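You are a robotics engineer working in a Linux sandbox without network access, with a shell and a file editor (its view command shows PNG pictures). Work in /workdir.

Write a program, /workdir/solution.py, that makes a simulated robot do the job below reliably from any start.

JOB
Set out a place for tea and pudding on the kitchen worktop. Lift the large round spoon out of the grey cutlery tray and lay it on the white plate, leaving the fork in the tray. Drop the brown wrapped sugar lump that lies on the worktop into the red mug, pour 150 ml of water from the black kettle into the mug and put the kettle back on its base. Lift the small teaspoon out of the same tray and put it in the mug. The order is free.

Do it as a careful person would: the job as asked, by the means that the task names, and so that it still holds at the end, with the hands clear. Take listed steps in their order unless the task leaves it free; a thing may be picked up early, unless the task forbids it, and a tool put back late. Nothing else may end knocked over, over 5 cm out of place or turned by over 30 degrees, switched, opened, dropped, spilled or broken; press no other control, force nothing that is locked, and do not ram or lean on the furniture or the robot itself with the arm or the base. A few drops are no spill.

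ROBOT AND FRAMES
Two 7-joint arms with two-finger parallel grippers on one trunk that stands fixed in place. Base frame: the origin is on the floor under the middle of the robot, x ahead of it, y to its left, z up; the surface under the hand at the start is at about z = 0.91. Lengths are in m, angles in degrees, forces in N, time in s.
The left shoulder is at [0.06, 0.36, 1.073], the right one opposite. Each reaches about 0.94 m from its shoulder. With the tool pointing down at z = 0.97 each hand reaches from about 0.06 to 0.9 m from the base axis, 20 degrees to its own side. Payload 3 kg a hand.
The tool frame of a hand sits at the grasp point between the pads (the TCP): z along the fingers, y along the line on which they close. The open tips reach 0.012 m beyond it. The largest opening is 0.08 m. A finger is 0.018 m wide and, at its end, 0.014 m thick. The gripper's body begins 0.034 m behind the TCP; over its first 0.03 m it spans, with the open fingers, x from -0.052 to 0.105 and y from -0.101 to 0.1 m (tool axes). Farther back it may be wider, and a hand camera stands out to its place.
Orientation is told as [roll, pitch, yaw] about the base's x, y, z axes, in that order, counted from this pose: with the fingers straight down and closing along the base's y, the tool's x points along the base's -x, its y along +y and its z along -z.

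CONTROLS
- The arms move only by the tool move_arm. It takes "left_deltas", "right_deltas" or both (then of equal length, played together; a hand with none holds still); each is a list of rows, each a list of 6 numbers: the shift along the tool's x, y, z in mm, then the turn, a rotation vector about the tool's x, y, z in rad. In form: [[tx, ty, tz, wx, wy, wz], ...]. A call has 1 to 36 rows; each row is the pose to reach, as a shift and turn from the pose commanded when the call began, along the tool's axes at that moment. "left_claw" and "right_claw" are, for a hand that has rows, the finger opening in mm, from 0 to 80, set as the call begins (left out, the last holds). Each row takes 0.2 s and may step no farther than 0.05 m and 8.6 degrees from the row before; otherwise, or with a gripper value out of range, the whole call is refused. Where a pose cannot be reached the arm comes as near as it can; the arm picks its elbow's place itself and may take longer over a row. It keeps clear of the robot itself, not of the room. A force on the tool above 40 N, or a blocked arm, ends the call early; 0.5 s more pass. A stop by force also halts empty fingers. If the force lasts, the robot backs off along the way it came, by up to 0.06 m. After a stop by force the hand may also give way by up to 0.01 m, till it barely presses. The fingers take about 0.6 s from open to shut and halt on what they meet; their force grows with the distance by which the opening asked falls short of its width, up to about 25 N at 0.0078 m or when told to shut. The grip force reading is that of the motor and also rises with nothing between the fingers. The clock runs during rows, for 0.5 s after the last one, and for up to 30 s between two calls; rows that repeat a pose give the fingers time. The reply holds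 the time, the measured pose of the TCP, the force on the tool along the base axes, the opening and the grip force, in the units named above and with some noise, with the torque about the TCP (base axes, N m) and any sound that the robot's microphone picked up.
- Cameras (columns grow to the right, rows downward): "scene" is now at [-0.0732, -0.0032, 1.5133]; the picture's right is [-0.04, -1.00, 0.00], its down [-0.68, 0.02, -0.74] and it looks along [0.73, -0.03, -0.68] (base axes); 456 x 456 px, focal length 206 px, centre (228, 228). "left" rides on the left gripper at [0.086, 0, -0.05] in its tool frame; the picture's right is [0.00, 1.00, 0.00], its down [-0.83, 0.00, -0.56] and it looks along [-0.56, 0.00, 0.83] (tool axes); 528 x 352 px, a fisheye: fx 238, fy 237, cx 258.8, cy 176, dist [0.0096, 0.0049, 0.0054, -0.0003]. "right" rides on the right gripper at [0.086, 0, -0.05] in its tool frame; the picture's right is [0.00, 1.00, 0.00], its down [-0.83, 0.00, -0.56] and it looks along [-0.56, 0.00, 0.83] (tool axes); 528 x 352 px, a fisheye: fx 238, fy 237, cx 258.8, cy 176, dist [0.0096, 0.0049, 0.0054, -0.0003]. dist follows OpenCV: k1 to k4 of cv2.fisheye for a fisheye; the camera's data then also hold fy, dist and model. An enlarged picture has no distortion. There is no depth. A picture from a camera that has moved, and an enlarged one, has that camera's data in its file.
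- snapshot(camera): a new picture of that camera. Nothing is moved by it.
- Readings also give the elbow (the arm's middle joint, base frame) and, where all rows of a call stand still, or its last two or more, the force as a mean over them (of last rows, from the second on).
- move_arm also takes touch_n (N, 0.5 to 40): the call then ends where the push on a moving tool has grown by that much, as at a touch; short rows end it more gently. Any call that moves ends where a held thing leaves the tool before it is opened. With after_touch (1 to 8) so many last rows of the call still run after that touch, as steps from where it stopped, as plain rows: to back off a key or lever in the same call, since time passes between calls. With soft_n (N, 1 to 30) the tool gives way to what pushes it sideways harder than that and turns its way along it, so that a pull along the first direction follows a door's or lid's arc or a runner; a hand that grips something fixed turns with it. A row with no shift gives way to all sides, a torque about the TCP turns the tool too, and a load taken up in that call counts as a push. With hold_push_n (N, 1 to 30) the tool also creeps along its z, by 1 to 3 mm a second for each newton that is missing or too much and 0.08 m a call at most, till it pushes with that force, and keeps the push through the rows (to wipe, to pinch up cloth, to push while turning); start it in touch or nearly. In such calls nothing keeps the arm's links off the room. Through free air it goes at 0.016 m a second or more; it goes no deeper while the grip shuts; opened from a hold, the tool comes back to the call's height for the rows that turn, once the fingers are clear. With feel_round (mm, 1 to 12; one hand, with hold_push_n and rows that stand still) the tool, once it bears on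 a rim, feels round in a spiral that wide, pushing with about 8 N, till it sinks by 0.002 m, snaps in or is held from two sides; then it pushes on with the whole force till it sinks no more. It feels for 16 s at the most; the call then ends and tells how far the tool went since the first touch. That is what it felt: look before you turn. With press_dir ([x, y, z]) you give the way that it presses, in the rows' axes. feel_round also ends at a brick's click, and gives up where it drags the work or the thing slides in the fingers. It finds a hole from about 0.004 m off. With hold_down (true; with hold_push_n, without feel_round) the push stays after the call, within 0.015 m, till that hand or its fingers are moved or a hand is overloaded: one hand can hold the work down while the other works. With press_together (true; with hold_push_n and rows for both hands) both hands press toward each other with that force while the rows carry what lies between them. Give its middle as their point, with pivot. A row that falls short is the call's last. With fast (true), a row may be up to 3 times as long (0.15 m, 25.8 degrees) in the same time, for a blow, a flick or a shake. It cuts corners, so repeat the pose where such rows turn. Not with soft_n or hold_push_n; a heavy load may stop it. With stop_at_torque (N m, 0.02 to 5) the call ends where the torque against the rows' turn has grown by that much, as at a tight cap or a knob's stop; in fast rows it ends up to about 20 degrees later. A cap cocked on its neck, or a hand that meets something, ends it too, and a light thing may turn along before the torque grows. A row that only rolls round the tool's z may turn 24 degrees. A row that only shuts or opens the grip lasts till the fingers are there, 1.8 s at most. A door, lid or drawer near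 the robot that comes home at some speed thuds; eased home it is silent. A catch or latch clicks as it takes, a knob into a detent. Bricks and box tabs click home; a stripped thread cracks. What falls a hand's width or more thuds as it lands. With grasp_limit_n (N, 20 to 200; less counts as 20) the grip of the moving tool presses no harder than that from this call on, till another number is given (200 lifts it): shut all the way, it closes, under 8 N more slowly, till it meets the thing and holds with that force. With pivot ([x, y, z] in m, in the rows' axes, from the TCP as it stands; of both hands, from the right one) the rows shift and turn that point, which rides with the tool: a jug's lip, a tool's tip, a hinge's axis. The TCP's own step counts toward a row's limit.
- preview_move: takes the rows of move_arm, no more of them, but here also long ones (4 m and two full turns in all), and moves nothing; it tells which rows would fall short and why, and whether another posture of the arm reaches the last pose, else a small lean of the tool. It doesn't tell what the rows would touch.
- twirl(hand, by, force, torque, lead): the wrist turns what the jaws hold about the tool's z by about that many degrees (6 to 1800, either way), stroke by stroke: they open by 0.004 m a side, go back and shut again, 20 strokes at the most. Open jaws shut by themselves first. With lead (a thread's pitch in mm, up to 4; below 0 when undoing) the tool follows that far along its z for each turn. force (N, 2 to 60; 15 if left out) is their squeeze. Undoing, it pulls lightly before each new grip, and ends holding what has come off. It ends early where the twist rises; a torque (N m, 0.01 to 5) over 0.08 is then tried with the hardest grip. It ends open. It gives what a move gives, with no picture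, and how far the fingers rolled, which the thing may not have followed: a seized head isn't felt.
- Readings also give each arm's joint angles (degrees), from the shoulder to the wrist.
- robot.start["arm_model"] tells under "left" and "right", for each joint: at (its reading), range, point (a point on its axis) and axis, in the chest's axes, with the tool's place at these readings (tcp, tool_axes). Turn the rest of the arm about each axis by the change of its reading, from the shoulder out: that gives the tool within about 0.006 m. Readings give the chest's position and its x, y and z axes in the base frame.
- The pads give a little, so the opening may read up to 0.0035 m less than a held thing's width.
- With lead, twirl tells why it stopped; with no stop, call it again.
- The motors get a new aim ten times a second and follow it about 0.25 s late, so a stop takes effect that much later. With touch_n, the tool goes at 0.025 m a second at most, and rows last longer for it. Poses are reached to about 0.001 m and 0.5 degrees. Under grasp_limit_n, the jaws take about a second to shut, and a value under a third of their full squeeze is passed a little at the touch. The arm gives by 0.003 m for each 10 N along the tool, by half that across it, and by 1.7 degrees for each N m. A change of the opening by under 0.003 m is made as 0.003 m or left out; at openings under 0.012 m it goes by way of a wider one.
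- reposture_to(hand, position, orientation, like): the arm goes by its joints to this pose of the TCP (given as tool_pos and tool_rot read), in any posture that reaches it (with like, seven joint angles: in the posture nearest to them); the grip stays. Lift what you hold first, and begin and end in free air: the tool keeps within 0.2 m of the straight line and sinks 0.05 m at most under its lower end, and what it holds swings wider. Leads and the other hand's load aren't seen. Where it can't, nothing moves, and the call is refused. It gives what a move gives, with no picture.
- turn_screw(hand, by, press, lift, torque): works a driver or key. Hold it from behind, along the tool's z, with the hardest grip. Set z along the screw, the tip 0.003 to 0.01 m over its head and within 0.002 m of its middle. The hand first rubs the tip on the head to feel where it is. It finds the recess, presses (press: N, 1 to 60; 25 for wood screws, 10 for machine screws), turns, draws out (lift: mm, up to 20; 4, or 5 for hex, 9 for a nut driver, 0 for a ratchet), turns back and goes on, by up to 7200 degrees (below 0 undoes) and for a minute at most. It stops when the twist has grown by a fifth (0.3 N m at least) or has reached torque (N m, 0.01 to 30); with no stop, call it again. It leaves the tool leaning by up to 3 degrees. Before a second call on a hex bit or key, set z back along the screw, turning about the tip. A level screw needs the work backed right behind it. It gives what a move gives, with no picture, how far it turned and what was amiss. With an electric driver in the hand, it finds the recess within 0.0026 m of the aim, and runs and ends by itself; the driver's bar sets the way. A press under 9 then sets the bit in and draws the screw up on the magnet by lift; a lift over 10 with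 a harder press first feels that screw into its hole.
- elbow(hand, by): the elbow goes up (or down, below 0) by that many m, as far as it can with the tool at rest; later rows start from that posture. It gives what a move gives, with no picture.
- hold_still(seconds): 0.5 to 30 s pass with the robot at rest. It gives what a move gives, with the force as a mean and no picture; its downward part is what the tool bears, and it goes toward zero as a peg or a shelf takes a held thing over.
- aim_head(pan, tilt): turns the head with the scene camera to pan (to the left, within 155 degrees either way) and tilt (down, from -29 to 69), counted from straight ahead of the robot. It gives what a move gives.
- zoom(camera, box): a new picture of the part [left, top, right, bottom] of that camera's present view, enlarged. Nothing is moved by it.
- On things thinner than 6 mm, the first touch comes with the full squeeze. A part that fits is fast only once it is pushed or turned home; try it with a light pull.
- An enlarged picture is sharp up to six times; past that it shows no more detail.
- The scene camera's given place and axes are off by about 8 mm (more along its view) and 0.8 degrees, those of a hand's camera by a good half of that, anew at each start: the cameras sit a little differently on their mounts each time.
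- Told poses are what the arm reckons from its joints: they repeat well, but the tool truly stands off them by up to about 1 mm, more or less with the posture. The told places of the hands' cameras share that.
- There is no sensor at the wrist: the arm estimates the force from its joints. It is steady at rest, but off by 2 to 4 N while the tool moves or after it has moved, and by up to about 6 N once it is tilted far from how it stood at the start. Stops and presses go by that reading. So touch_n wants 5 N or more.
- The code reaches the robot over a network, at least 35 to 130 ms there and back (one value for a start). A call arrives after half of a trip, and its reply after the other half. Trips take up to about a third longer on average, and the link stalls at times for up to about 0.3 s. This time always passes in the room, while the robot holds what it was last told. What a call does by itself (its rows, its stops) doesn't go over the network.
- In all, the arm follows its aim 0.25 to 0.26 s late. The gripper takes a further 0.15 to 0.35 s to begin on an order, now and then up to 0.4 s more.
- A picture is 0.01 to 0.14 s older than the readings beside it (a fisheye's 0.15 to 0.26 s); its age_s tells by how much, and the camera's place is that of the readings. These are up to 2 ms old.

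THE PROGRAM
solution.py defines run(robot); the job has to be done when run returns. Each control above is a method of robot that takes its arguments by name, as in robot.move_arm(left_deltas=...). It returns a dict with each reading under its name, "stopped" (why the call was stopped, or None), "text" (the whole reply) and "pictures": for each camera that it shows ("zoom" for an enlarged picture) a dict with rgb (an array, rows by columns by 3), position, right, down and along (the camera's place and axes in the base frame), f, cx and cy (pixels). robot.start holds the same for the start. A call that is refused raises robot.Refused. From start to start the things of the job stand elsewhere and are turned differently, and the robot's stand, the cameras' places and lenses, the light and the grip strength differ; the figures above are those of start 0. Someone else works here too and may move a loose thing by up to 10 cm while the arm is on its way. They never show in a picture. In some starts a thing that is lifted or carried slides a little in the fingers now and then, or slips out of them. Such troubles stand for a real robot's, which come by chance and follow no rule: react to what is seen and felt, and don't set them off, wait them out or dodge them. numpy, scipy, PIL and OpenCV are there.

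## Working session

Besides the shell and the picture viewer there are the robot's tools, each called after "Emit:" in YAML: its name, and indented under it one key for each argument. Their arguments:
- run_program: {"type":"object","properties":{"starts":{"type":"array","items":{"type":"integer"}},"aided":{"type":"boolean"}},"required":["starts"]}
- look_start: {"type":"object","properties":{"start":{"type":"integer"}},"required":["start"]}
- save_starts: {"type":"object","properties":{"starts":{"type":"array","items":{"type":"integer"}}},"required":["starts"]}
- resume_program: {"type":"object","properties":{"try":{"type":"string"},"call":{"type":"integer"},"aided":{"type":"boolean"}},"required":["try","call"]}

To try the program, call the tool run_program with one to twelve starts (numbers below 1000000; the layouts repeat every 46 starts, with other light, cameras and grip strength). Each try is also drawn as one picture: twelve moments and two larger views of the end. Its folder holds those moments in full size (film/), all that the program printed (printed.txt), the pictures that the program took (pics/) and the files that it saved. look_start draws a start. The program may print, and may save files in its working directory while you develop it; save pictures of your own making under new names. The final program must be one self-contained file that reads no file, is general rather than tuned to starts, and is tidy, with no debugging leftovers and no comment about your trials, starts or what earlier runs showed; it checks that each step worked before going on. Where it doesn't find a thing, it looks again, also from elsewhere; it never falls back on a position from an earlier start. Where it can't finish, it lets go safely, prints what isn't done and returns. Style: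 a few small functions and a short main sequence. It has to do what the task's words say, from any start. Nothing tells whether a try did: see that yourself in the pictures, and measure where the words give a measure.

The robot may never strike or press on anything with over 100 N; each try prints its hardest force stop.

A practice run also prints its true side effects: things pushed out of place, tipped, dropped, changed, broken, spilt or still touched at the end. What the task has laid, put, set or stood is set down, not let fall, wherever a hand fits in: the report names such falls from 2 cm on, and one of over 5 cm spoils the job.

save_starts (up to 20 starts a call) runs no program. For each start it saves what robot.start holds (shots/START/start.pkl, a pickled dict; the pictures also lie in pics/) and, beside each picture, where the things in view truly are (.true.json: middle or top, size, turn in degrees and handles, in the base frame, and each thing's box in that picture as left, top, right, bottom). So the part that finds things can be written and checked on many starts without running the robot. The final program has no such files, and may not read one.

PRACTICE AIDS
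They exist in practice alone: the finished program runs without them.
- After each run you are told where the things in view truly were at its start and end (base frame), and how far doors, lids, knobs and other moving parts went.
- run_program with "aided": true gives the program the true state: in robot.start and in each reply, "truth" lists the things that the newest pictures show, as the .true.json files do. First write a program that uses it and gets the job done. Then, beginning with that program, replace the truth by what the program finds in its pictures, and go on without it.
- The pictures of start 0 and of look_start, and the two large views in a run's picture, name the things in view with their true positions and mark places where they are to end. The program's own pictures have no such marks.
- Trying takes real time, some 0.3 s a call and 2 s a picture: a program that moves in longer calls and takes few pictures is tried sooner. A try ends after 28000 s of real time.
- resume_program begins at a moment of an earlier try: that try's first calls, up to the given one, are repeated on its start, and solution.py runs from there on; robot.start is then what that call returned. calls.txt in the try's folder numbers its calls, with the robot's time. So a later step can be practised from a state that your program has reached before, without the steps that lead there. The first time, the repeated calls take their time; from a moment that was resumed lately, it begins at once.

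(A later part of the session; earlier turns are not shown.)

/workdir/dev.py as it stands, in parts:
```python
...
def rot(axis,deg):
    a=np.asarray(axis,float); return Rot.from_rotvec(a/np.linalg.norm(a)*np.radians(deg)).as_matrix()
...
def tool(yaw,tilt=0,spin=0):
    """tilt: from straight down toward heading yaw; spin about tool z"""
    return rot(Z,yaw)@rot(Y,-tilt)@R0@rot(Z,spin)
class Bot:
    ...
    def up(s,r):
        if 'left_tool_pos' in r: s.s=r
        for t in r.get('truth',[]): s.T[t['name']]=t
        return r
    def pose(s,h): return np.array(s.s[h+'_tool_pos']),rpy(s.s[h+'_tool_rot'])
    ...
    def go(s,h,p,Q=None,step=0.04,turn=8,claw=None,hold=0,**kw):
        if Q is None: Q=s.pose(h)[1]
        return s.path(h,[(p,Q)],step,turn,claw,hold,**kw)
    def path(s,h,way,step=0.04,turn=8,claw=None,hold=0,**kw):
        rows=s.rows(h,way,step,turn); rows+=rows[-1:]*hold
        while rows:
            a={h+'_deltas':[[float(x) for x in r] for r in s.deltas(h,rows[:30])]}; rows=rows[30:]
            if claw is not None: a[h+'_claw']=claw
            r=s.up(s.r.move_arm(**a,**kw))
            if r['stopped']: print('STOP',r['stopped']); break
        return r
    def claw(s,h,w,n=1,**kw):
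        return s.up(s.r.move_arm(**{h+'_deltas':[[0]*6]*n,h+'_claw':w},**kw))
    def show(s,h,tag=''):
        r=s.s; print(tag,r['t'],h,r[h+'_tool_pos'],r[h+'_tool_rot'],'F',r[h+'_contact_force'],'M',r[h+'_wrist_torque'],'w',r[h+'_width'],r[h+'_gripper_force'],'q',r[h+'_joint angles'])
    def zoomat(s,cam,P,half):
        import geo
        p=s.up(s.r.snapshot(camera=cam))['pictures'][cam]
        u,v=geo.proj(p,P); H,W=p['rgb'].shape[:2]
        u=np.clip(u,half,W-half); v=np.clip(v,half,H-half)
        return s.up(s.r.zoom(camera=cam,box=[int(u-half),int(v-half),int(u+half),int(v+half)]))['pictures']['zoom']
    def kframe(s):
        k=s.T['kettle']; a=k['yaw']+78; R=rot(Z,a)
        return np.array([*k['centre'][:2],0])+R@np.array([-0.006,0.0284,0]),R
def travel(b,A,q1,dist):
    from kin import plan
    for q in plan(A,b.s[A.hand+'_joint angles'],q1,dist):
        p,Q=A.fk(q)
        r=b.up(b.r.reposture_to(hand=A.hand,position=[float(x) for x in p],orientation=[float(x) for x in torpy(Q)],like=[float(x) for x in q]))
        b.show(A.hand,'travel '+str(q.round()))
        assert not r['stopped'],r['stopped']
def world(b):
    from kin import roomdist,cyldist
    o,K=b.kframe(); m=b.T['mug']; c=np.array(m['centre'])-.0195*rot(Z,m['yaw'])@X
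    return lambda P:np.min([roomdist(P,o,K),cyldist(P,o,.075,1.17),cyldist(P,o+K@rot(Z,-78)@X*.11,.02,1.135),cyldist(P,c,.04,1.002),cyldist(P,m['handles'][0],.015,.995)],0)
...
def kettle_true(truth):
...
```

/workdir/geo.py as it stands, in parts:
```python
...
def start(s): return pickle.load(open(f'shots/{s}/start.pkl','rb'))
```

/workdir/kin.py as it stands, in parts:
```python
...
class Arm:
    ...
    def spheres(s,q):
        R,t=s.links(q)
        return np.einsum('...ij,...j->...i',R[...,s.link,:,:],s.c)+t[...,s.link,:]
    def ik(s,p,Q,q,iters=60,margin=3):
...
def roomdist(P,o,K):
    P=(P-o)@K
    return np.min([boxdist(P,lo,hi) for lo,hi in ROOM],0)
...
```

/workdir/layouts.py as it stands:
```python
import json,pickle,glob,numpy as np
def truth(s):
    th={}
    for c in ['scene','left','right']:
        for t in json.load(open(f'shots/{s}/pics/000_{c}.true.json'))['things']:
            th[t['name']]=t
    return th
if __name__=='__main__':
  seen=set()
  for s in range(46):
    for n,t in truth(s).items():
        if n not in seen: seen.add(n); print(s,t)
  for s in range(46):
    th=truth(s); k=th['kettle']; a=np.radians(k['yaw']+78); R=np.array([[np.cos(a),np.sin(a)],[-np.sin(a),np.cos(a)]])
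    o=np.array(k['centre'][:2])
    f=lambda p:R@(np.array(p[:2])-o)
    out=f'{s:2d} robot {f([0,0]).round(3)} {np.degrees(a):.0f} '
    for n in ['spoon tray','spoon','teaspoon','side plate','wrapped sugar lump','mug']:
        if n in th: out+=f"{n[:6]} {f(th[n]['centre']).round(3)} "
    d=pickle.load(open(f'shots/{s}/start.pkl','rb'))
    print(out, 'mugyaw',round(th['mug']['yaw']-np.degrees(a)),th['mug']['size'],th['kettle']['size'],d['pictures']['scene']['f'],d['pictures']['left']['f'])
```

```bash
cd /workdir; cat > study.py <<'EOF'
import sys
from geo import *
from kin import *
from dev import rot,tool,X,Y,Z
from layouts import truth
np.set_printoptions(suppress=True,precision=3,linewidth=220)
rng=np.random.default_rng(0)
def Rz(a): return Rot.from_euler('z',np.asarray(a,float).reshape(-1,1),degrees=True).as_matrix().reshape(np.shape(a)+(3,3))
def Ry(a): return Rot.from_euler('y',np.asarray(a,float).reshape(-1,1),degrees=True).as_matrix().reshape(np.shape(a)+(3,3))
def grip(phi,spin,zg=.125,sag=5):
    G=tool(180-phi,87+sag,spin); return np.array([.1165,0,zg])+.021*G[:,2],G
lip=np.array([-.06,0,.196])
def mugof(s):
    m=truth(s)['mug']; c=np.array(m['centre'])-.0195*rot(Z,m['yaw'])@X; c[2]=1.002; return c
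def sols(A,p,Q,n=40):
    q,e=A.ik(p,Q,rng.uniform(A.lo,A.hi,(n,7)),iters=40,margin=8); return q[e<1e-3]
def score(A,q,o,K):
    c=(roomdist(A.spheres(q),o,K)-A.r).min(-1); m=np.minimum(q-A.lo,A.hi-q).min(-1); return c,m
if __name__=='__main__':
  for s in map(int,sys.argv[1:]):
    st=start(s); o,K=kframe(s); print('start',s,'robot',(K.T@-o)[:2])
    for hand in ('right','left'):
      A=Arm(st,hand)
      for spin in (0,180):
        for head in (75,60,45,30,15,0,-15,-30,-45):
            Q=K@tool(head,87,spin); out=f'{hand} spin {spin} toolhead {head:4d}: '
            for phi in (30,0,-30):
                g,G=grip(phi,spin); R=K@rot(Z,head+phi+180)
                q=sols(A,o+[0,0,.926]+R@g,Q)
                if len(q):
                    c,m=score(A,q,o,K); i=np.argmax(np.minimum(c,.05)+np.minimum(m,30)*.001)
                    out+=f' | {q[i].round().astype(int)} {c[i]:.3f}'
                else: out+=' | -'
            print(out)
EOF
time python3 study.py 7 12 5 6
```

```text
start 7 robot [-0.91  -0.015]
right spin 0 toolhead   75:  | - | [  28   66  -42   54  130   81 -108] 0.000 | [  42   58  -49   75  133   85 -113] 0.030
right spin 0 toolhead   60:  | [  24   62  -28   52  124   60 -111] 0.018 | [  42   54  -44   77  136   68 -117] 0.031 | [   0   42   24   82  108   41 -137] 0.027
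right spin 0 toolhead   45:  | [  34   51  -29   71  138   47 -124] 0.031 | [  18   39    1   82  134   38 -142] 0.031 | [  12   39   15   83  138   32 -154] 0.031
right spin 0 toolhead   30:  | [  27   43  -12   76  156   29 -151] 0.031 | - | -
right spin 0 toolhead   15:  | - | - | [  59   55  -46   68 -145   15 -177] 0.031
right spin 0 toolhead    0:  | [  60   51  -51   80 -125   19 -194] 0.031 | [-104  -88   91   88  -11  -12   99] 0.031 | [-109  -84   95   72  -26    0  109] 0.031
right spin 0 toolhead  -15:  | [-102  -81   96   87  -28    7  109] 0.031 | [-103  -85   96   78  -12   15   96] 0.031 | [  15   74   56   48 -146   69  102] 0.031
right spin 0 toolhead  -30:  | [ 76  78 -77  74 -23  35 101] 0.031 | [ 64  79 -68  48 -26  50  99] 0.031 | -
right spin 0 toolhead  -45:  | - | - | -
right spin 180 toolhead   75:  | - | [ 14  60 -10  52 104  70  68] 0.000 | [ 38  55 -43  75 128  82  65] 0.030
right spin 180 toolhead   60:  | [ 28  64 -37  53 131  62  71] 0.018 | [ 49  61 -57  78 146  73  69] 0.033 | [  9  40  12  83 113  45  45] 0.051
right spin 180 toolhead   45:  | [ 32  50 -26  71 137  46  55] 0.056 | [ 22  39  -5  83 135  40  39] 0.085 | [ 23  38   1  84 141  35  32] 0.085
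right spin 180 toolhead   30:  | [ 27  43 -11  76 156  29  29] 0.085 | - | -
right spin 180 toolhead   15:  | - | - | [  57   53  -43   69 -145   16    0] 0.085
right spin 180 toolhead    0:  | [-121  -50  131   80 -125   20  -15] 0.085 | [  39   41  -12   81 -126   36  -37] 0.085 | [ 64  66 -62  65 -79  13 -44] 0.085
right spin 180 toolhead  -15:  | [ 64  53 -51  81 -88  30 -45] 0.085 | [ 70  65 -63  73 -61  26 -58] 0.078 | [ 49  67 -30  45 -75  44 -69] 0.057
right spin 180 toolhead  -30:  | [  19   53   29   71 -118   80  -63] 0.068 | [ 46  65 -17  44 -79  64 -72] 0.052 | -
right spin 180 toolhead  -45:  | - | - | -
left spin 0 toolhead   75:  | - | - | -
left spin 0 toolhead   60:  | - | - | -
left spin 0 toolhead   45:  | - | - | [ 65  78 -68  51 -25  63  99] 0.031
left spin 0 toolhead   30:  | - | [  11   70   58   59 -142   89  105] 0.031 | [ 76  75 -76  80 -30  31 106] 0.031
left spin 0 toolhead   15:  | [ 66  78 -72  60 -32  25 104] 0.031 | [ 77  78 -81  82 -33  12 111] 0.031 | [ 78  83 -87  92 -27   2 110] 0.031
left spin 0 toolhead    0:  | [-108  -86   92   78  -24   -6  110] 0.031 | [-115  -53  125   81 -118   18 -197] 0.031 | [-110  -74  100   74 -139    2 -149] 0.031
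left spin 0 toolhead  -15:  | [-117  -55  128   73 -154   16 -164] 0.031 | - | -
left spin 0 toolhead  -30:  | - | - | [   0   43   22   77  150   24 -168] 0.031
left spin 0 toolhead  -45:  | [  -1   40   29   86  133   30 -158] 0.031 | [  20   38   -5   86  133   42 -140] 0.031 | [  26   47  -19   74  132   46 -128] 0.031
left spin 180 toolhead   75:  | - | - | -
left spin 180 toolhead   60:  | - | - | -
left spin 180 toolhead   45:  | - | - | [ 49  64 -23  48 -69  76 -71] 0.053
left spin 180 toolhead   30:  | - | [-118  -67  129   58  -52   49  -71] 0.054 | [  19   48   24   77 -115   76  -60] 0.075
left spin 180 toolhead   15:  | [ 45  59 -21  56 -89  45 -62] 0.070 | [  43   45  -15   77 -105   48  -51] 0.085 | [   0   44   38   89 -133   65  -56] 0.083
left spin 180 toolhead    0:  | [  52   51  -33   70 -110   27  -38] 0.085 | [-114  -54  124   80 -118   18  -16] 0.085 | [-122  -47  132   83 -132   22  -10] 0.085
left spin 180 toolhead  -15:  | [-127  -47  145   76 -152   21    0] 0.085 | - | -
left spin 180 toolhead  -30:  | - | - | [ -6  46  31  76 150  22   6] 0.085
left spin 180 toolhead  -45:  | [ -8  43  38  85 132  26  18] 0.085 | [ 51  47 -46  89 147  55  55] 0.085 | [ 39  53 -39  75 142  53  59] 0.085
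start 12 robot [-0.66   0.135]
right spin 0 toolhead   75:  | [   9   22  -16  113   99   86 -134] 0.000 | [ -34   15   29  125   91   76 -139] 0.000 | [ -58   10   57  135   94   73 -142] 0.030
right spin 0 toolhead   60:  | [ -14   12   12  127  108   68 -142] 0.018 | [ -98  -38   92  141  131   99 -130] 0.031 | [  34   -3  -29  145  117   66 -148] 0.031
right spin 0 toolhead   45:  | [   6    4   -4  137  128   60 -150] 0.031 | [   8   -4   -2  146  133   58 -154] 0.031 | [  30   -7  -15  148  142   54 -159] 0.031
right spin 0 toolhead   30:  | [  55   -3  -47  143  152   50 -165] 0.031 | - | -
right spin 0 toolhead   15:  | - | - | -
right spin 0 toolhead    0:  | [ -20   -9   43  148 -149   50 -193] 0.031 | [ 122   68  -92  136 -156   16 -133] 0.031 | [ -60  -22   95  136 -130   43 -194] 0.031
right spin 0 toolhead  -15:  | [ 116   82  -94  130 -146   -2 -132] 0.031 | [-65 -85 101 121 137 -13 -44] 0.031 | [-73 -83 101 104 150 -21 -62] 0.031
right spin 0 toolhead  -30:  | [-56 -83  89 145 -17   9 104] 0.031 | [-58 -87  92 136  -2  16  92] 0.024 | [-66 -82  93 123 -14  22 100] 0.031
right spin 0 toolhead  -45:  | [122  82 -88 132 -10  35  98] 0.031 | [115  75 -85 119 -19  43 104] 0.031 | [-77 -66 103 105 -32  50 111] 0.031
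right spin 180 toolhead   75:  | [-15  22  11 113  92  78  45] 0.000 | [  6  14 -13 125  96  84  42] 0.000 | [-45   8  43 135  95  75  38] 0.030
right spin 180 toolhead   60:  | [-22  13  20 126 107  67  38] 0.018 | [ 112  -10 -111  137  108   62   33] 0.033 | [ 14  -2  -9 145 117  67  32] 0.076
right spin 180 toolhead   45:  | [-32   5  34 137 127  58  29] 0.056 | [ 25  -4 -18 146 133  58  26] 0.085 | [-124    8  139  148  142   52   18] 0.083
right spin 180 toolhead   30:  | [-100    7  109  143  152   48   12] 0.066 | - | -
right spin 180 toolhead   15:  | - | - | -
right spin 180 toolhead    0:  | [  -3   -7   27  148 -149   51  -15] 0.085 | [  40   -5   -8  147 -140   56  -24] 0.085 | [ 100    5  -63  138 -133   55  -25] 0.085
right spin 180 toolhead  -15:  | [ 126   35  -97  143 -116   36  -14] 0.085 | [ -43   14   86  141 -122   78  -39] 0.061 | [  74   12  -33  129 -111   62  -35] 0.085
right spin 180 toolhead  -30:  | [  40    3    3  138 -103   77  -37] 0.085 | [118  42 -81 129 -74  44 -42] 0.085 | [ 96  32 -57 117 -82  57 -44] 0.085
right spin 180 toolhead  -45:  | [ 42  13   6 126 -87  90 -41] 0.085 | [ 50  21  -1 114 -85  90 -45] 0.085 | [ 45  30   2 100 -87  90 -50] 0.085
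left spin 0 toolhead   75:  | - | - | -
left spin 0 toolhead   60:  | - | - | -
left spin 0 toolhead   45:  | - | - | [-77 -86  96  73  -4  76  94] 0.027
left spin 0 toolhead   30:  | [-144  -75 -118   53 -143  111  103] 0.031 | [-76 -72 109  80 -27  60 105] 0.031 | [-65 -82  96  99  -9  47  96] 0.031
left spin 0 toolhead   15:  | [103  68 -70  84 -38  42 111] 0.031 | [116  82 -85 103 -12  29  98] 0.031 | [  -6   68   81  115 -151  117  110] 0.031
left spin 0 toolhead    0:  | [-67 -81  94 104 -25  11 108] 0.031 | [119  83 -89 117 -26   3 110] 0.031 | [109  83 -77  94 144 -19 -57] 0.031
left spin 0 toolhead  -15:  | [ 110   87  -92   87 -151   -9 -121] 0.031 | [ -64  -68   95  108 -135    8 -156] 0.031 | [ -79  -28  118  119 -139   36 -187] 0.031
left spin 0 toolhead  -30:  | [-109  -19  156  115 -153   40 -192] 0.031 | - | -
left spin 0 toolhead  -45:  | - | - | -
left spin 180 toolhead   75:  | - | - | -
left spin 180 toolhead   60:  | - | - | -
left spin 180 toolhead   45:  | - | - | [ 96  66 -59  71 -34  82 -72] 0.051
left spin 180 toolhead   30:  | [ 64  61  -6  50 -82  88 -69] 0.057 | [ 94  57 -50  78 -52  69 -65] 0.064 | [ 53  35  11  93 -92  93 -52] 0.085
left spin 180 toolhead   15:  | [  40   46   29   82 -112   88  -59] 0.077 | [106  51 -62  99 -63  47 -55] 0.085 | [-71 -44 116 110 -74  46 -47] 0.085
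left spin 180 toolhead    0:  | [-73 -57 110  98 -71  27 -46] 0.085 | [   4   38   60  114 -132   85  -53] 0.085 | [ 108   36  -66  117 -105   37  -28] 0.085
left spin 180 toolhead  -15:  | [ -76  -42  118  105 -117   28  -18] 0.085 | [  56   16   -7  119 -134   51  -29] 0.085 | [ 110   45  -76  116 -140   25    9] 0.085
left spin 180 toolhead  -30:  | [  90   25  -45  114 -152   37   -4] 0.085 | - | -
left spin 180 toolhead  -45:  | - | - | -
start 5 robot [-0.76   0.335]
right spin 0 toolhead   75:  | [ -44   51   35   76   61   80 -117] 0.000 | [  23   60  -68   93  127  129 -120] 0.000 | [ -71   42   59  108   57   70 -126] 0.030
right spin 0 toolhead   60:  | [  25   53  -63   99  128  111 -120] 0.018 | [ -73   41   62  111   68   56 -130] 0.031 | [  45   41  -74  124  120  111 -130] 0.031
right spin 0 toolhead   45:  | [ -36   23   19  112  102   64 -138] 0.031 | [  93  -52  -97  124   79   28 -144] 0.031 | [  99  -24 -107  131  104   49 -150] 0.031
right spin 0 toolhead   30:  | [  24   17  -41  125  129   67 -141] 0.031 | [  -8    6   -3  133  129   59 -150] 0.031 | [ -81   15   78  135  134   46 -164] 0.031
right spin 0 toolhead   15:  | [ 121  -12 -129  130  146   45 -166] 0.031 | [ -34    3   30  137  154   49 -165] 0.031 | -
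right spin 0 toolhead    0:  | - | - | -
right spin 0 toolhead  -15:  | [-102  -10  104  136 -156   45 -187] 0.031 | [ -96  -13  105  135 -146   45 -191] 0.031 | [  89   41  -80  124 -138   28 -174] 0.031
right spin 0 toolhead  -30:  | [ -90  -30   97  133 -124   37 -193] 0.031 | [ -88  -43   97  127 -111   28 -195] 0.031 | [-99 -84 101  96 149 -18 -62] 0.031
right spin 0 toolhead  -45:  | [ 121  -68  -92  136 -153  117  111] 0.031 | [-86 -85  92 128  -9  11  97] 0.031 | [-93 -80  94 114 -21  19 105] 0.031
right spin 180 toolhead   75:  | [-48  54  42  76  56  77  64] 0.000 | [-52  41  37  92  64  80  56] 0.000 | [-68  39  54 108  60  72  53] 0.030
right spin 180 toolhead   60:  | [ -2  35 -25  97 103  91  52] 0.018 | [ 37  53 -73 113 129 118  58] 0.033 | [-69  25  54 122  84  64  42] 0.076
right spin 180 toolhead   45:  | [ 20  29 -44 114 118  84  48] 0.056 | [-17  14  -1 124 109  70  39] 0.085 | [ 51  18 -67 134 121  80  42] 0.085
right spin 180 toolhead   30:  | [ 110  -26 -120  121  116   43   25] 0.085 | [ 120  -10 -130  133  127   53   26] 0.085 | [ 96 -24 -97 134 133  40  10] 0.085
right spin 180 toolhead   15:  | [-79  24  72 128 146  38   2] 0.085 | [-35   3  31 137 155  49  15] 0.085 | -
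right spin 180 toolhead    0:  | - | - | -
right spin 180 toolhead  -15:  | [ -96  -16   99  136 -156   43    0] 0.085 | [ -94  -14  103  135 -146   44  -10] 0.085 | [-109  -17  122  127 -138   44  -15] 0.085
right spin 180 toolhead  -30:  | [ -10    4   22  137 -130   60  -30] 0.085 | [-114  -13  130  130 -120   54  -29] 0.085 | [ 133  -46 -104  125 -142   90  -57] 0.081
right spin 180 toolhead  -45:  | [  31   10  -12  130 -107   70  -37] 0.085 | [ 81  33 -66 121 -87  49 -39] 0.085 | [ 64  34 -48 108 -86  54 -44] 0.085
left spin 0 toolhead   75:  | - | - | -
left spin 0 toolhead   60:  | - | - | -
left spin 0 toolhead   45:  | - | - | -
left spin 0 toolhead   30:  | - | - | -
left spin 0 toolhead   15:  | - | - | -
left spin 0 toolhead    0:  | - | - | [  31   64   45   59 -136   71  109] 0.031
left spin 0 toolhead  -15:  | - | [-96 -83  99  62 -22   9 102] 0.031 | [-95 -86  95  71 -17  -1 101] 0.031
left spin 0 toolhead  -30:  | [-104  -86   96   50  -19   -4  102] 0.031 | [  76   74  -72   50 -111    0 -183] 0.031 | [ 68  90 -73  30 136 -10 -60] 0.031
left spin 0 toolhead  -45:  | - | - | [  26   89   72   14 -156   -6   84] 0.012
left spin 180 toolhead   75:  | - | - | -
left spin 180 toolhead   60:  | - | - | -
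left spin 180 toolhead   45:  | - | - | -
left spin 180 toolhead   30:  | - | - | -
left spin 180 toolhead   15:  | - | - | -
left spin 180 toolhead    0:  | - | - | [ 74  64 -44  57 -67  39 -65] 0.065
left spin 180 toolhead  -15:  | - | [  58   57  -12   56 -106   37  -56] 0.082 | [  52   51   -7   65 -117   36  -49] 0.085
left spin 180 toolhead  -30:  | [  61   67  -31   40 -100   15  -49] 0.085 | [  60   54  -22   59 -131   19  -28] 0.085 | [-110  -70  118   47 -134    3   11] 0.085
left spin 180 toolhead  -45:  | - | - | [ 29  81  62  14 152  -6 -33] 0.067
start 6 robot [-0.96   0.135]
right spin 0 toolhead   75:  | - | - | -
right spin 0 toolhead   60:  | - | - | -
right spin 0 toolhead   45:  | - | - | -
right spin 0 toolhead   30:  | - | - | -
right spin 0 toolhead   15:  | - | - | -
right spin 0 toolhead    0:  | - | - | -
right spin 0 toolhead  -15:  | - | - | -
right spin 0 toolhead  -30:  | - | - | -
right spin 0 toolhead  -45:  | - | - | -
right spin 180 toolhead   75:  | - | - | -
right spin 180 toolhead   60:  | - | - | -
right spin 180 toolhead   45:  | - | - | -
right spin 180 toolhead   30:  | - | - | -
right spin 180 toolhead   15:  | - | - | -
right spin 180 toolhead    0:  | - | - | -
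right spin 180 toolhead  -15:  | - | - | -
right spin 180 toolhead  -30:  | - | - | -
right spin 180 toolhead  -45:  | - | - | -
left spin 0 toolhead   75:  | - | - | -
left spin 0 toolhead   60:  | - | [ 25  77 -55  40 -31  97 101] 0.031 | [-131  -82  100   76   -9   79   97] 0.031
left spin 0 toolhead   45:  | [ 37  79 -74  61 -17  69  98] 0.031 | [ 52  76 -77  84 -18  61 101] 0.031 | [-118  -84   94  102   -5   51   94] 0.027
left spin 0 toolhead   30:  | [ 53  81 -83  90 -13  39  98] 0.031 | [ 128  -70 -101  105 -149  122  110] 0.031 | [-112  -84   93  119   -9   24   97] 0.031
left spin 0 toolhead   15:  | [-120  -77   95  107  -30   15  111] 0.031 | [ 67  81 -89 121 -26   7 110] 0.031 | [ 55  83 -79  96 152 -22 -65] 0.031
left spin 0 toolhead    0:  | [ 57  86 -78  93 132 -13 -44] 0.031 | [-117  -83   90  106 -152   -3 -124] 0.031 | [-129  -24  113  125 -133   39 -193] 0.031
left spin 0 toolhead  -15:  | [-131  -28  120  118 -146   35 -182] 0.031 | [-134  -19  120  126 -155   40 -182] 0.031 | -
left spin 0 toolhead  -30:  | - | - | -
left spin 0 toolhead  -45:  | [ -68   15   51  127  155   42 -174] 0.031 | [  97  -20 -120  125  145   40 -172] 0.031 | [ -78   25   52  117  136   38 -167] 0.031
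left spin 180 toolhead   75:  | - | - | -
left spin 180 toolhead   60:  | - | [  5  69   5  36 -85 112 -73] 0.033 | [ 39  60 -53  74 -40  87 -68] 0.058
left spin 180 toolhead   45:  | [ -13   62   37   57 -115  107  -68] 0.056 | [ 39  54 -49  81 -52  73 -64] 0.067 | [-10  34  20  96 -92 100 -51] 0.085
left spin 180 toolhead   30:  | [ -31   53   52   86 -125  102  -62] 0.071 | [-129  -47  121  102  -65   53  -54] 0.085 | [-128  -37  120  113  -76   55  -46] 0.085
left spin 180 toolhead   15:  | [ 51  49 -64 102 -77  37 -46] 0.085 | [ 43  28 -49 114 -98  52 -38] 0.085 | [  14   15  -20  123 -112   62  -36] 0.085
left spin 180 toolhead    0:  | [-132  -34  122  111 -114   36  -25] 0.085 | [  64   66  -87  114 -123    9   12] 0.085 | [  37   16  -50  126 -134   46  -20] 0.085
left spin 180 toolhead  -15:  | [-130  -29  119  118 -146   35   -1] 0.085 | [  46   18  -59  126 -155   41   -2] 0.085 | -
left spin 180 toolhead  -30:  | - | - | -
left spin 180 toolhead  -45:  | [-78  19  61 126 155  40   1] 0.085 | [-83  21  61 125 145  40   8] 0.085 | [  93  -33 -116  115  136   32    6] 0.085
real	0m4.848s
user	0m4.960s
sys	0m0.032s
```

```bash
cd /workdir; cat > study2.py <<'EOF'
from study import *
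ang=np.radians(np.arange(0,360,45))
KP=np.array([(r*np.cos(a),r*np.sin(a),z) for r,z in ((.074,0),(.07,.15),(.05,.208)) for a in ang]+[(-.009,0,.24),(.054,-.093,.022)])
def sim(A,q,poses,g,G,o,K):
    c=np.full(len(q),1.); m=np.full(len(q),99.); Q=[]
    for x,R in poses:
        q,e=A.ik(x+R@g,R@G,q,iters=4,margin=1)
        cc,mm=score(A,q,o,K); ck=roomdist(x[:,None]+KP@np.swapaxes(R,-1,-2),o,K).min(-1)
        c=np.minimum(c,np.where(e>3e-3,-1,np.minimum(cc,ck))); m=np.minimum(m,mm); Q.append(q)
    return c,m,np.array(Q)
def trial(s,hand,spin,th,phi,mug=None,verbose=True):
    st=start(s); o,K=kframe(s); A=Arm(st,hand); mug=mugof(s) if mug is None else mug
    g,G=grip(phi,spin); h0=th+phi; R0=K@rot(Z,h0+180); x0=o+[0,0,.926]
    q=sols(A,x0+R0@g,R0@G,60)
    q=q[(q[:,1]>-20)&(np.abs(q[:,0])<100)] if len(q) else q
    if not len(q): return None
    q=q[:12]; H=np.arange(-75,150,15.)
    qq=np.repeat(q,len(H),0); hh=np.tile(H,len(q))
    L0=x0+R0@lip+[0,0,.06]; poses=[]
    def at(L,h,t):
        R=K@Rz(h+180)@Ry(-t+0*h); return L-R@lip,R
    d=(K@Rz(hh))[:,:,0]
    end=lambda t:mug-d*np.interp(t,[30,65],[.06,.02])+[0,0,np.interp(t,[0,30,65],[.22,.16,.03])]
    for u in np.linspace(0,1,16):
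        poses.append(at(L0+(end(40)-L0)*u+np.array([0,0,.04])*np.sin(np.pi*u),h0+(hh-h0)*u,40*u**2))
    for t in range(45,100,6): poses.append(at(end(t),hh,t))
    c,m,Q=sim(A,qq,poses,g,G,o,K)
    sc=np.minimum(c,.04)+np.minimum(m,25)*.001*(c>0)
    ok=sorted(set(hh[(c>.015)&(m>5)].astype(int)))
    i=sc.argmax()
    return f'{c[i]:.3f} m {m[i]:.0f} h {hh[i]:.0f} {Q[0,i].round().astype(int)} {Q[15,i].round().astype(int)} {Q[-1,i].round().astype(int)} ok {[int(x) for x in ok]}'
if __name__=='__main__':
  for s in range(46):
    o,K=kframe(s)
    print(s,(K.T@-o)[:2],(K.T@(mugof(s)-o))[:2],trial(s,sys.argv[1],*map(float,sys.argv[2:])))
EOF
time python3 study2.py right 0 42 30
```

```text
0 [-0.86   0.035] [-0.166 -0.257] -0.073 m 13 h 30 [  57   46  -58   95  151   60 -121] [ 144   42 -143  154   85   13  -86] [  90   43 -101  105   17   70  -45] ok []
1 [-0.71   0.085] [-0.203 -0.127] -0.064 m 4 h 60 [  42    6  -33  128  138   56 -148] [ -4 -64  -9 170  46  31 -90] [-31 -46  41 139   7  57 -60] ok []
2 [-0.86   0.135] [-0.167 -0.216] 0.005 m 12 h 15 [  55   51  -68  100  152   74 -115] [ 135   53 -131  159   71   12  -56] [  83   47 -101  101   18   77  -38] ok []
3 [-0.86  -0.065] [-0.154 -0.302] -0.151 m 17 h 45 [   0   40   29   78  136   28 -158] [ -17  -28   17  146   84   13 -104] [-85 -24  88 104  -3  62 -41] ok []
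4 [-0.76   0.135] [-0.254 -0.128] -0.060 m 7 h 60 [  51   18  -51  120  136   64 -137] [ -7 -61 -18 167  42  35 -95] [-31 -45  35 142   5  54 -64] ok []
5 [-0.76   0.335] [-0.213 -0.318] -0.005 m 5 h -15 [  43   38  -72  118  134   94 -122] [ 100   77 -133  168   78   33  -62] [  61   58 -113  114   27   77  -48] ok []
6 [-0.96   0.135] [-0.383 -0.302] None
7 [-0.91  -0.015] [-0.245 -0.214] -0.074 m 19 h 45 [   3   45   20   69  125   30 -143] [ -2 -35  11 155  74   5 -92] [-71 -29  77 109   0  63 -40] ok []
8 [-0.81   0.035] [-0.177 -0.28 ] -0.085 m 10 h 30 [  66   39  -63  107  151   62 -126] [ 141   59 -146  164   82   26  -84] [ 100   51 -113  117   22   69  -53] ok []
9 [-0.71   0.285] [-0.369 -0.137] 0.003 m 4 h 45 [ -46    8   32  127  113   65 -141] [ -85  -60  -11  162   48   90 -126] [ -80  -95   32  157   40   84 -114] ok []
10 [-0.86   0.035] [-0.113 -0.237] -0.072 m 13 h 30 [  57   46  -58   95  151   60 -121] [ 144   30 -138  145   85    4  -87] [ 77  42 -89  91  16  73 -42] ok []
11 [-0.86   0.035] [-0.335 -0.274] -0.111 m 1 h 60 [ -32   51   64   85  118   19 -165] [-163   67  132  163   -7   28  -67] [-153   35  163  139  -39   61  -36] ok []
12 [-0.66   0.135] [-0.259 -0.148] -0.074 m 1 h 60 [  38   -4  -34  138  132   57 -150] [ -39  -76  -15  171   43   67 -103] [-40 -75  36 153  26  68 -86] ok []
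13 [-0.76   0.235] [-0.349 -0.16 ] -0.020 m 1 h 45 [  64   55  -85  124  152   95 -112] [  54   75 -156  163   75  122 -134] [  91   98 -140  149   53   90 -113] ok []
14 [-0.76   0.135] [-0.394 -0.108] -0.052 m 1 h 75 [  58   21  -59  121  138   67 -135] [ -15  -74  -30  168   28   62 -100] [-15 -71  25 157  12  63 -81] ok []
15 [-0.81   0.085] [-0.18  -0.088] 0.021 m 13 h 45 [  66   43  -69  110  151   70 -122] [ 136   64 -135  159   94   41  -90] [ 104   61 -111  112   34   73  -62] ok [45]
16 [-0.86  -0.065] [-0.193 -0.199] -0.129 m 22 h 60 [   5   38   21   79  138   30 -154] [ -10  -27   15  145   83   21 -110] [-69 -19  83 108  -8  58 -43] ok []
17 [-0.76   0.235] [-0.285 -0.335] -0.061 m 2 h 15 [  64   55  -85  124  152   95 -112] [  58   81 -148  166   90   94 -112] [  56   97 -131  134   62   93 -102] ok []
18 [-0.86   0.035] [-0.337 -0.138] -0.045 m 4 h 60 [  34   33  -28   93  140   51 -134] [  1 -61  -4 170  50  25 -86] [-32 -42  46 134   6  58 -55] ok []
19 [-0.86   0.035] [-0.169 -0.187] -0.078 m 13 h 45 [  56   45  -57   95  151   60 -122] [ 129   45 -135  149   95   35 -102] [  92   53 -104  105   30   68  -62] ok []
20 [-0.86  -0.015] [-0.223 -0.28 ] -0.114 m 14 h 45 [  21   33   -6   87  139   41 -143] [  2 -42  -4 160  60   8 -90] [-56 -26  59 119  -5  59 -42] ok []
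21 [-0.71   0.085] [-0.318 -0.14 ] -0.087 m 1 h 75 [  83   20  -78  129  143   65 -138] [ 103   66 -163  162   70  103 -130] [ 117   98 -139  149   55   91 -116] ok []
22 [-0.81   0.085] [-0.371 -0.277] -0.067 m 1 h 45 [  66   44  -70  110  151   70 -121] [  80   78 -163  168   74  103 -121] [  94   98 -137  146   54   91 -107] ok []
23 [-0.91  -0.015] [-0.286 -0.278] -0.072 m 5 h 30 [ -14   55   52   66  111   17 -153] [-21 -59  30 169  64  13 -62] [-70 -43  67 116  12  70 -41] ok []
24 [-0.81   0.085] [-0.329 -0.089] -0.016 m 1 h 60 [  -6   21   16  106  131   47 -147] [-23 -75  11 173  64  48 -93] [-38 -58  49 138  22  64 -67] ok []
25 [-0.86  -0.065] [-0.109 -0.295] -0.169 m 18 h 45 [   8   38   17   80  138   31 -153] [  -4  -18    8  139   81    6 -104] [-40  21  66  90 -50  79 -16] ok []
26 [-0.86   0.035] [-0.217 -0.09 ] -0.019 m 17 h 45 [ -23   40   47   87  123   28 -157] [-15 -43  34 157  81  10 -82] [-71 -42  77 106  14  69 -44] ok []
27 [-0.71   0.085] [-0.259 -0.087] -0.075 m 7 h 75 [  44    6  -35  128  138   56 -148] [   0  -62  -17  167   44   42 -100] [-18 -51  35 145  10  55 -71] ok []
28 [-0.86   0.035] [-0.186 -0.11 ] -0.001 m 13 h 45 [  57   46  -58   95  151   60 -121] [ 146   44 -136  151   92   21  -92] [  99   48 -101  102   23   70  -51] ok []
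29 [-0.81   0.085] [-0.349 -0.14 ] -0.047 m 1 h 60 [  25   21  -19  107  136   54 -141] [-24 -74  -4 173  52  50 -95] [-35 -61  42 145  19  62 -71] ok []
30 [-0.86  -0.065] [-0.353 -0.332] -0.127 m 7 h 60 [  41   39  -27   83  147   42 -136] [ -7 -60 -19 167  41  35 -95] [-30 -45  34 142   4  54 -64] ok []
31 [-0.66   0.235] [-0.191 -0.325] -0.069 m 1 h 15 [  79   53  -97  143  148  101 -116] [  71   77 -155  168   83   83 -110] [  66   88 -129  136   54   84  -96] ok []
32 [-0.81   0.085] [-0.336 -0.254] -0.066 m 1 h 45 [  66   44  -70  110  151   70 -121] [  99   78 -163  170   75   86 -112] [  98   92 -133  142   52   86 -100] ok []
33 [-0.81   0.085] [-0.15  -0.219] -0.054 m 13 h 30 [  66   43  -70  110  151   70 -121] [ 129   61 -136  160   91   33  -86] [  92   56 -110  111   29   73  -56] ok []
34 [-0.86  -0.015] [-0.214 -0.141] -0.073 m 22 h 60 [  30   34  -17   88  141   44 -139] [ 23 -31 -11 151  65   7 -98] [-39  -7  60 110 -24  62 -32] ok []
35 [-0.86   0.035] [-0.264 -0.291] -0.063 m 2 h 30 [ -14   35   34   89  127   34 -152] [-23 -63  18 172  60  18 -72] [-66 -44  59 125  11  65 -47] ok []
36 [-0.81   0.285] [-0.226 -0.334] -0.019 m 6 h -15 [  43   41  -67  110  139   87 -120] [ 113   69 -134  168   62   20  -43] [  66   47 -109  110   16   77  -35] ok []
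37 [-0.86  -0.015] [-0.234 -0.098] -0.036 m 23 h 60 [   4   34   16   86  135   36 -150] [   2  -33   14  151   81   13 -102] [-60 -27  77 110   0  61 -44] ok []
38 [-0.81   0.085] [-0.214 -0.153] 0.014 m 2 h 30 [  66   44  -70  110  151   70 -121] [ 154   74 -141  172   68   26  -58] [ 112   52 -116  119   19   74  -45] ok []
39 [-0.86   0.035] [-0.177 -0.143] -0.034 m 13 h 45 [  57   46  -58   95  151   60 -121] [ 139   44 -136  150   94   27  -97] [  96   49 -102  103   25   69  -55] ok []
40 [-0.71   0.085] [-0.222 -0.12 ] -0.058 m 3 h 60 [  -5    6   15  127  137   53 -151] [-23 -69   4 171  61  47 -98] [-42 -59  48 140  24  62 -72] ok []
41 [-0.86  -0.015] [-0.225 -0.116] -0.053 m 25 h 60 [ -17   43   47   83  128   25 -162] [ -36  -42   40  149   93   36 -106] [-72 -50  74 109  29  65 -64] ok []
42 [-0.71   0.185] [-0.271 -0.325] -0.080 m 3 h 30 [  28    5  -31  130  127   63 -143] [-45 -66 -24 167  35  45 -97] [-59 -54  29 149   7  55 -71] ok []
43 [-0.86  -0.015] [-0.233 -0.203] -0.067 m 14 h 45 [ -13   40   39   84  130   28 -158] [-16 -47  25 160  79  16 -89] [-66 -42  69 115  14  65 -49] ok []
44 [-0.86  -0.015] [-0.208 -0.156] -0.088 m 23 h 60 [  28   33  -14   88  141   43 -140] [  20  -30  -11  149   67   10 -101] [-37  -7  57 110 -24  61 -33] ok []
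45 [-0.96   0.334] [-0.335 -0.336] None
real	0m7.686s
user	0m7.748s
sys	0m0.108s
```

```bash
cd /workdir; cat > study3.py <<'EOF'
from study2 import *
for hand in ('right','left'):
  for spin in (0,180):
    for th,phi in ((42,30),(-15,30),(-30,30),(-15,0),(-30,0),(-45,0),(0,0),(15,0),(15,30),(0,30),(-30,-30),(0,-30)):
        r=[trial(s,hand,spin,th,phi) for s in range(0,46,3)]
        print(hand,spin,th,phi,''.join('-' if x is None else '0' if x.endswith('[]') else str(min(9,x.split('ok')[1].count(',')+1)) for x in r),flush=True)
EOF
time python3 study3.py
```

```text
right 0 42 30 00-001000000000-
right 0 -15 30 -0-001--0-100-0-
right 0 -30 30 00-0-03-2-10000-
right 0 -15 0 -0-0-02-0-10000-
right 0 -30 0 00-00030201000--
right 0 -45 0 0--0003020-0000-
right 0 0 0 00--00100000-00-
right 0 15 0 -0--------0-----
right 0 15 30 ---0--------0---
right 0 0 30 00--00000000-0--
right 0 -30 -30 2--0021000-1-30-
right 0 0 -30 01--03002001-00-
right 180 42 30 00-000000000000-
right 180 -15 30 00-313655200010-
right 180 -30 30 00-313656200010-
right 180 -15 0 00-240656500000-
right 180 -30 0 00-240606500000-
right 180 -45 0 0--3406555-0000-
right 180 0 0 00--40554500-00-
right 180 15 0 -0--------0-----
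right 180 15 30 ---0--------0---
right 180 0 30 00--02645200-1--
right 180 -30 -30 0--1345343-0020-
right 180 0 -30 00--33544400-20-
left 0 42 30 --1-------------
left 0 -15 30 0-03030030-0-000
left 0 -30 30 ---2--------0-00
left 0 -15 0 0-0-000-00-0-000
left 0 -30 0 ---0--------0---
left 0 -45 0 001--03-2-00-0--
left 0 0 0 0010-00-1-0000-0
left 0 15 0 0-0-707676-0-000
left 0 15 30 004-13446200-100
left 0 0 30 -013-3--2-00--00
left 0 -30 -30 -0-0------0-0---
left 0 0 -30 0000-000000000--
left 180 42 30 --5-------------
left 180 -15 30 0-23435655-0-100
left 180 -30 30 ---34-------0-00
left 180 -15 0 0-20605656-00000
left 180 -30 0 ---0--------0---
left 180 -45 0 000--00-0-00-0--
left 180 0 0 0040706777000000
left 180 15 0 004-70777800-000
left 180 15 30 004-43576500-100
left 180 0 30 003343666500-100
left 180 -30 -30 -0-0------0-0---
left 180 0 -30 0000313555000000
real	1m13.235s
user	1m13.146s
sys	0m0.272s
```

```bash
cd /workdir; cat > solution.py <<'EOF'
import sys; sys.path.insert(0,'/workdir')
from dev import *
from kin import *
from study2 import sim,Rz,Ry,lip
np.set_printoptions(suppress=True,precision=1,linewidth=200)
def run(robot):
    b=Bot(robot); o,K=b.kframe(); h='right'
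    yaw,phi,zg=-108,30,1.05
    k=lambda *p:o+K@np.array(p)
    A=Arm(robot.start,'right'); dist=world(b)
    bar=lambda a:k(*(rot(Z,a)@X*(.1165-(zg-1.049)*.07)+[0,0,zg]))
    def kt(tag=''):
        t=kettle_true(b.s['truth']); p,Q=b.pose(h)
        if t is None: print(tag,'unseen'); return
        x,R=t; g=R.T@(p-x); G=R.T@Q
        print(tag,'tcp in kettle',g*1000,'tool z',np.degrees([np.arctan2(G[1,2],-G[0,2]),np.arcsin(G[2,2])]),'roll',np.degrees(np.arcsin(G[2,1])).round(1),'tilt',np.degrees([np.arctan2(R[2,0],R[2,2]),np.arcsin(R[2,1])]),'w',b.s[h+'_width'],b.s[h+'_gripper_force'],'F',b.s[h+'_contact_force'],b.s[h+'_wrist_torque'],b.s[h+'_joint angles'])
        return t
    m=b.T['mug']; mug=np.array(m['centre'])-.0195*rot(Z,m['yaw'])@X; mug[2]=1.002
    b.go('left',[0.3,0.4,1.25],tool(0))
    Q=K@tool(41,87,0); p=bar(-78)
    q,e=A.ik(p-0.06*Q[:,2],Q,[60,40,-65,110,150,70,-122])
    travel(b,A,q,dist)
    b.claw('right',42); b.go('right',p,Q,step=.01)
    b.claw('right',29)
    b.path('right',[(bar(a),K@tool(41,87,0)) for a in np.linspace(-78,yaw-2,12)]); b.claw('right',34)
    Q=K@tool(yaw+180-phi,87,0); p=bar(yaw)+.021*Q[:,2]
    b.go('right',p,Q,step=.005)
    b.claw('right',0,5); robot.snapshot(camera='scene'); b.up(robot.hold_still(seconds=.5)); kt('shut')
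    for dz in (.03,.06):
        b.go('right',p+[0,0,dz],Q,step=.005,hold=2); x,R=kt(dz)
    p,Q=b.pose(h); g=R.T@(p-x); G=R.T@Q; L0=x+R@lip; h0=yaw+180
    hh=np.arange(0,80,5.)
    def at(L,h,t):
        R=K@Rz(h+180)@Ry(-t+0*h); return L-R@lip,R
    d=(K@Rz(hh))[:,:,0]
    end=lambda t:mug-d*np.interp(t,[30,65],[.06,.015])+[0,0,np.interp(t,[0,30,65],[.22,.16,.03])]
    poses=[at(L0+(end(40)-L0)*u+np.array([0,0,.04])*np.sin(np.pi*u),h0+(hh-h0)*u,40*u**2) for u in np.linspace(0,1,16)[1:]]
    c,m,qs=sim(A,np.tile(b.s[h+'_joint angles'],(len(hh),1)),poses+[at(end(t),hh,t) for t in range(45,100,5)],g,G,o,K)
    print(c*1000,m); i=(np.minimum(c,.04)+np.minimum(m,25)*.001*(c>0)).argmax(); print(hh[i],qs[14,i],qs[-1,i])
    tcp=lambda x,R:(x[i]+R[i]@g,R[i]@G)
    b.path(h,[tcp(*p) for p in poses],step=.02,turn=3); kt('over')
    b.go('left',mug+[-.03,.2,.2],tool(-90,0)); b.show('left')
    b.zoomat('left',mug,44)
    tot=0
    for t in (50,55,60,64,68,72,75,78,81,84,87,90,93):
        b.path(h,[tcp(*at(end(t),hh,t))],step=.01,turn=2,hold=2); f0=b.s[h+'_mean force'][2]
        fs=[b.up(robot.hold_still(seconds=1))[h+'_mean force'][2]-f0 for _ in range(3)]
        kt(f'{t} df {np.round(fs,2).tolist()}'); print([l for l in b.s['text'].split('\n') if ':' not in l or 'sound' in l], b.T['mug'])
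        if t>=60:
            b.zoomat('left',mug,44)
        if fs[-1]>.15: b.zoomat('scene',mug+[0,0,.05],45)
        tot+=fs[-1]
        if tot>1: break
    b.path(h,[tcp(*at(end(t),hh,t)) for t in (65,50,40)],step=.02,turn=4); kt('back')
    b.zoomat('left',mug,44)
EOF
```

```text
(no output)
```

Emit:
run_program:
  starts: [15]
  aided: true

```text
start 15: the program ran to its end; ended at 130 s after 102 calls; force stops 0; side effects: mug tipped; kettle tipped; mug was pushed out of place; kettle is still touched; picture: runs/014_start15/film.png
truly, at the start (base frame, m): spoon middle [0.55, 0.175, 0.917], turned 0.0 degrees; side plate middle [0.475, -0.003, 0.921], turned 175.0 degrees; wrapped sugar lump middle [0.582, -0.34, 0.916], turned -112.0 degrees; mug middle [0.614, -0.184, 0.956], turned -146.0 degrees; kettle middle [0.816, -0.114, 1.03], turned -78.0 degrees; teaspoon middle [0.55, 0.265, 0.917], turned 0.0 degrees; spoon tray middle [0.55, 0.23, 0.925], turned 90.0 degrees; kettle lid middle [0.811, -0.089, 1.136], turned to -0.0 degrees (shut 0.0, open 82.0)
truly, at the end (base frame, m): spoon middle [0.55, 0.175, 0.917], turned 0.0 degrees; side plate middle [0.475, -0.003, 0.921], turned 175.0 degrees; wrapped sugar lump middle [0.582, -0.34, 0.916], turned -112.0 degrees; mug middle [0.53, -0.181, 0.94], turned -107.0 degrees; kettle middle [0.505, -0.297, 1.108], turned -135.0 degrees; kettle base top [0.81, -0.085, 0.927], turned 0.0 degrees; teaspoon middle [0.55, 0.265, 0.917], turned 0.0 degrees; kettle lid middle [0.567, -0.238, 1.176], turned to -0.0 degrees (shut 0.0, open 82.0); kettle switch middle [0.39, -0.278, 1.06], turned to -0.0 degrees (shut 0.0, open 14.0); spoon tray middle [0.55, 0.23, 0.925],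 turned 90.0 degrees; fork middle [0.55, 0.315, 0.917], turned 0.0 degrees; kettle base middle [0.81, -0.085, 0.921], turned -78.0 degrees; cutlery drawer middle [0.598, -0.19, 0.797], slid to 0.0 (shut 0.0, open 0.42)
truly, parts that move: kettle lid turns from 0 (shut) to 82 (open) degrees: -0 at the start, -0 to -0 on the way, -0 at the end; kettle switch turns from 0 (shut) to 14 (open) degrees: 0 at the start, 0 to 0 on the way, -0 at the end; cutlery drawer slides from 0 (shut) to 420 (open) mm: 0 at the start, 0 to 0 on the way, 0 at the end; portion drawer slides from 0 (shut) to 420 (open) mm: 0 at the start, 0 to 0 on the way, 0 at the end
0.511, -0.223, 0.915]]}
78 df [-0.04, -0.02, -0.03] tcp in kettle [ 99.5  10.4 135.2] tool z [36.2 -5.5] roll -4.5 tilt [68.4 -0.6] w 0.0 20.1 F [0.3, 2.0, -12.3] [-0.01, -0.26, -0.2] [119.8, 61.1, -116.9, 135.7, 48.3, 48.1, -60.9]
[] {'name': 'mug', 'centre': [0.53, -0.181, 0.94], 'size': [0.117, 0.078, 0.092], 'yaw': -107.0, 'tilt': 89, 'foot_top_z': [0.876, 1.003], 'handles': [[0.511, -0.223, 0.915]]}
81 df [0.01, 0.01, 0.01] tcp in kettle [ 99.9  10.  135.3] tool z [36.3 -5.8] roll -4.5 tilt [71.1 -0.6] w 0.0 20.0 F [-0.4, 1.0, -12.2] [0.13, -0.26, -0.13] [117.9, 61.2, -116.2, 132.8, 45.5, 50.8, -59.9]
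[] {'name': 'mug', 'centre': [0.53, -0.181, 0.94], 'size': [0.117, 0.078, 0.092], 'yaw': -107.0, 'tilt': 89, 'foot_top_z': [0.876, 1.003], 'handles': [[0.511, -0.223, 0.915]]}
84 df [0.06, 0.05, 0.09] tcp in kettle [ 99.8  10.1 135.3] tool z [36.6 -5.7] roll -4.6 tilt [74.2 -0.8] w 0.0 20.0 F [0.5, 1.6, -11.7] [0.13, -0.29, -0.17] [116.1, 60.9, -115.5, 129.7, 42.8, 53.3, -59.7]
[] {'name': 'mug', 'centre': [0.53, -0.181, 0.94], 'size': [0.117, 0.078, 0.092], 'yaw': -107.0, 'tilt': 89, 'foot_top_z': [0.876, 1.003], 'handles': [[0.511, -0.223, 0.915]]}
87 df [-0.01, 0.02, 0.03] tcp in kettle [ 99.6  10.  134.7] tool z [36.4 -5.6] roll -4.4 tilt [77.1 -0.9] w 0.0 20.3 F [0.1, 2.7, -11.2] [-0.05, -0.34, -0.18] [114.2, 60.7, -114.6, 126.6, 40.3, 56.2, -59.0]
[] {'name': 'mug', 'centre': [0.53, -0.181, 0.94], 'size': [0.117, 0.078, 0.092], 'yaw': -107.0, 'tilt': 89, 'foot_top_z': [0.876, 1.003], 'handles': [[0.511, -0.223, 0.915]]}
90 df [0.01, 0.06, 0.07] tcp in kettle [ 99.5  10.  135.1] tool z [36.7 -5.9] roll -4.6 tilt [80.3 -1. ] w 0.0 20.5 F [0.0, 0.5, -10.9] [0.21, -0.42, -0.13] [111.7, 60.9, -113.3, 122.9, 37.3, 59.4, -57.8]
[] {'name': 'mug', 'centre': [0.53, -0.181, 0.94], 'size': [0.117, 0.078, 0.092], 'yaw': -107.0, 'tilt': 89, 'foot_top_z': [0.876, 1.003], 'handles': [[0.511, -0.223, 0.915]]}
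93 df [0.21, 0.2, 0.16] tcp in kettle [ 99.6  10.7 135.1] tool z [36.2 -6. ] roll -4.4 tilt [82.8 -0.8] w 0.0 20.4 F [0.0, 0.5, -10.8] [0.28, -0.46, -0.11] [110.3, 60.3, -112.4, 120.2, 35.5, 61.3, -58.1]
[] {'name': 'mug', 'centre': [0.53, -0.181, 0.94], 'size': [0.117, 0.078, 0.092], 'yaw': -107.0, 'tilt': 89, 'foot_top_z': [0.876, 1.003], 'handles': [[0.511, -0.223, 0.915]]}
back tcp in kettle [ 99.5  10.4 138.7] tool z [35.7  0.7] roll -1.3 tilt [37.8 -1. ] w 0.0 20.5 F [1.9, 1.3, -12.1] [-0.34, 0.21, -0.12] [141.7, 59.3, -133.6, 158.3, 92.7, 27.6, -87.0]
```

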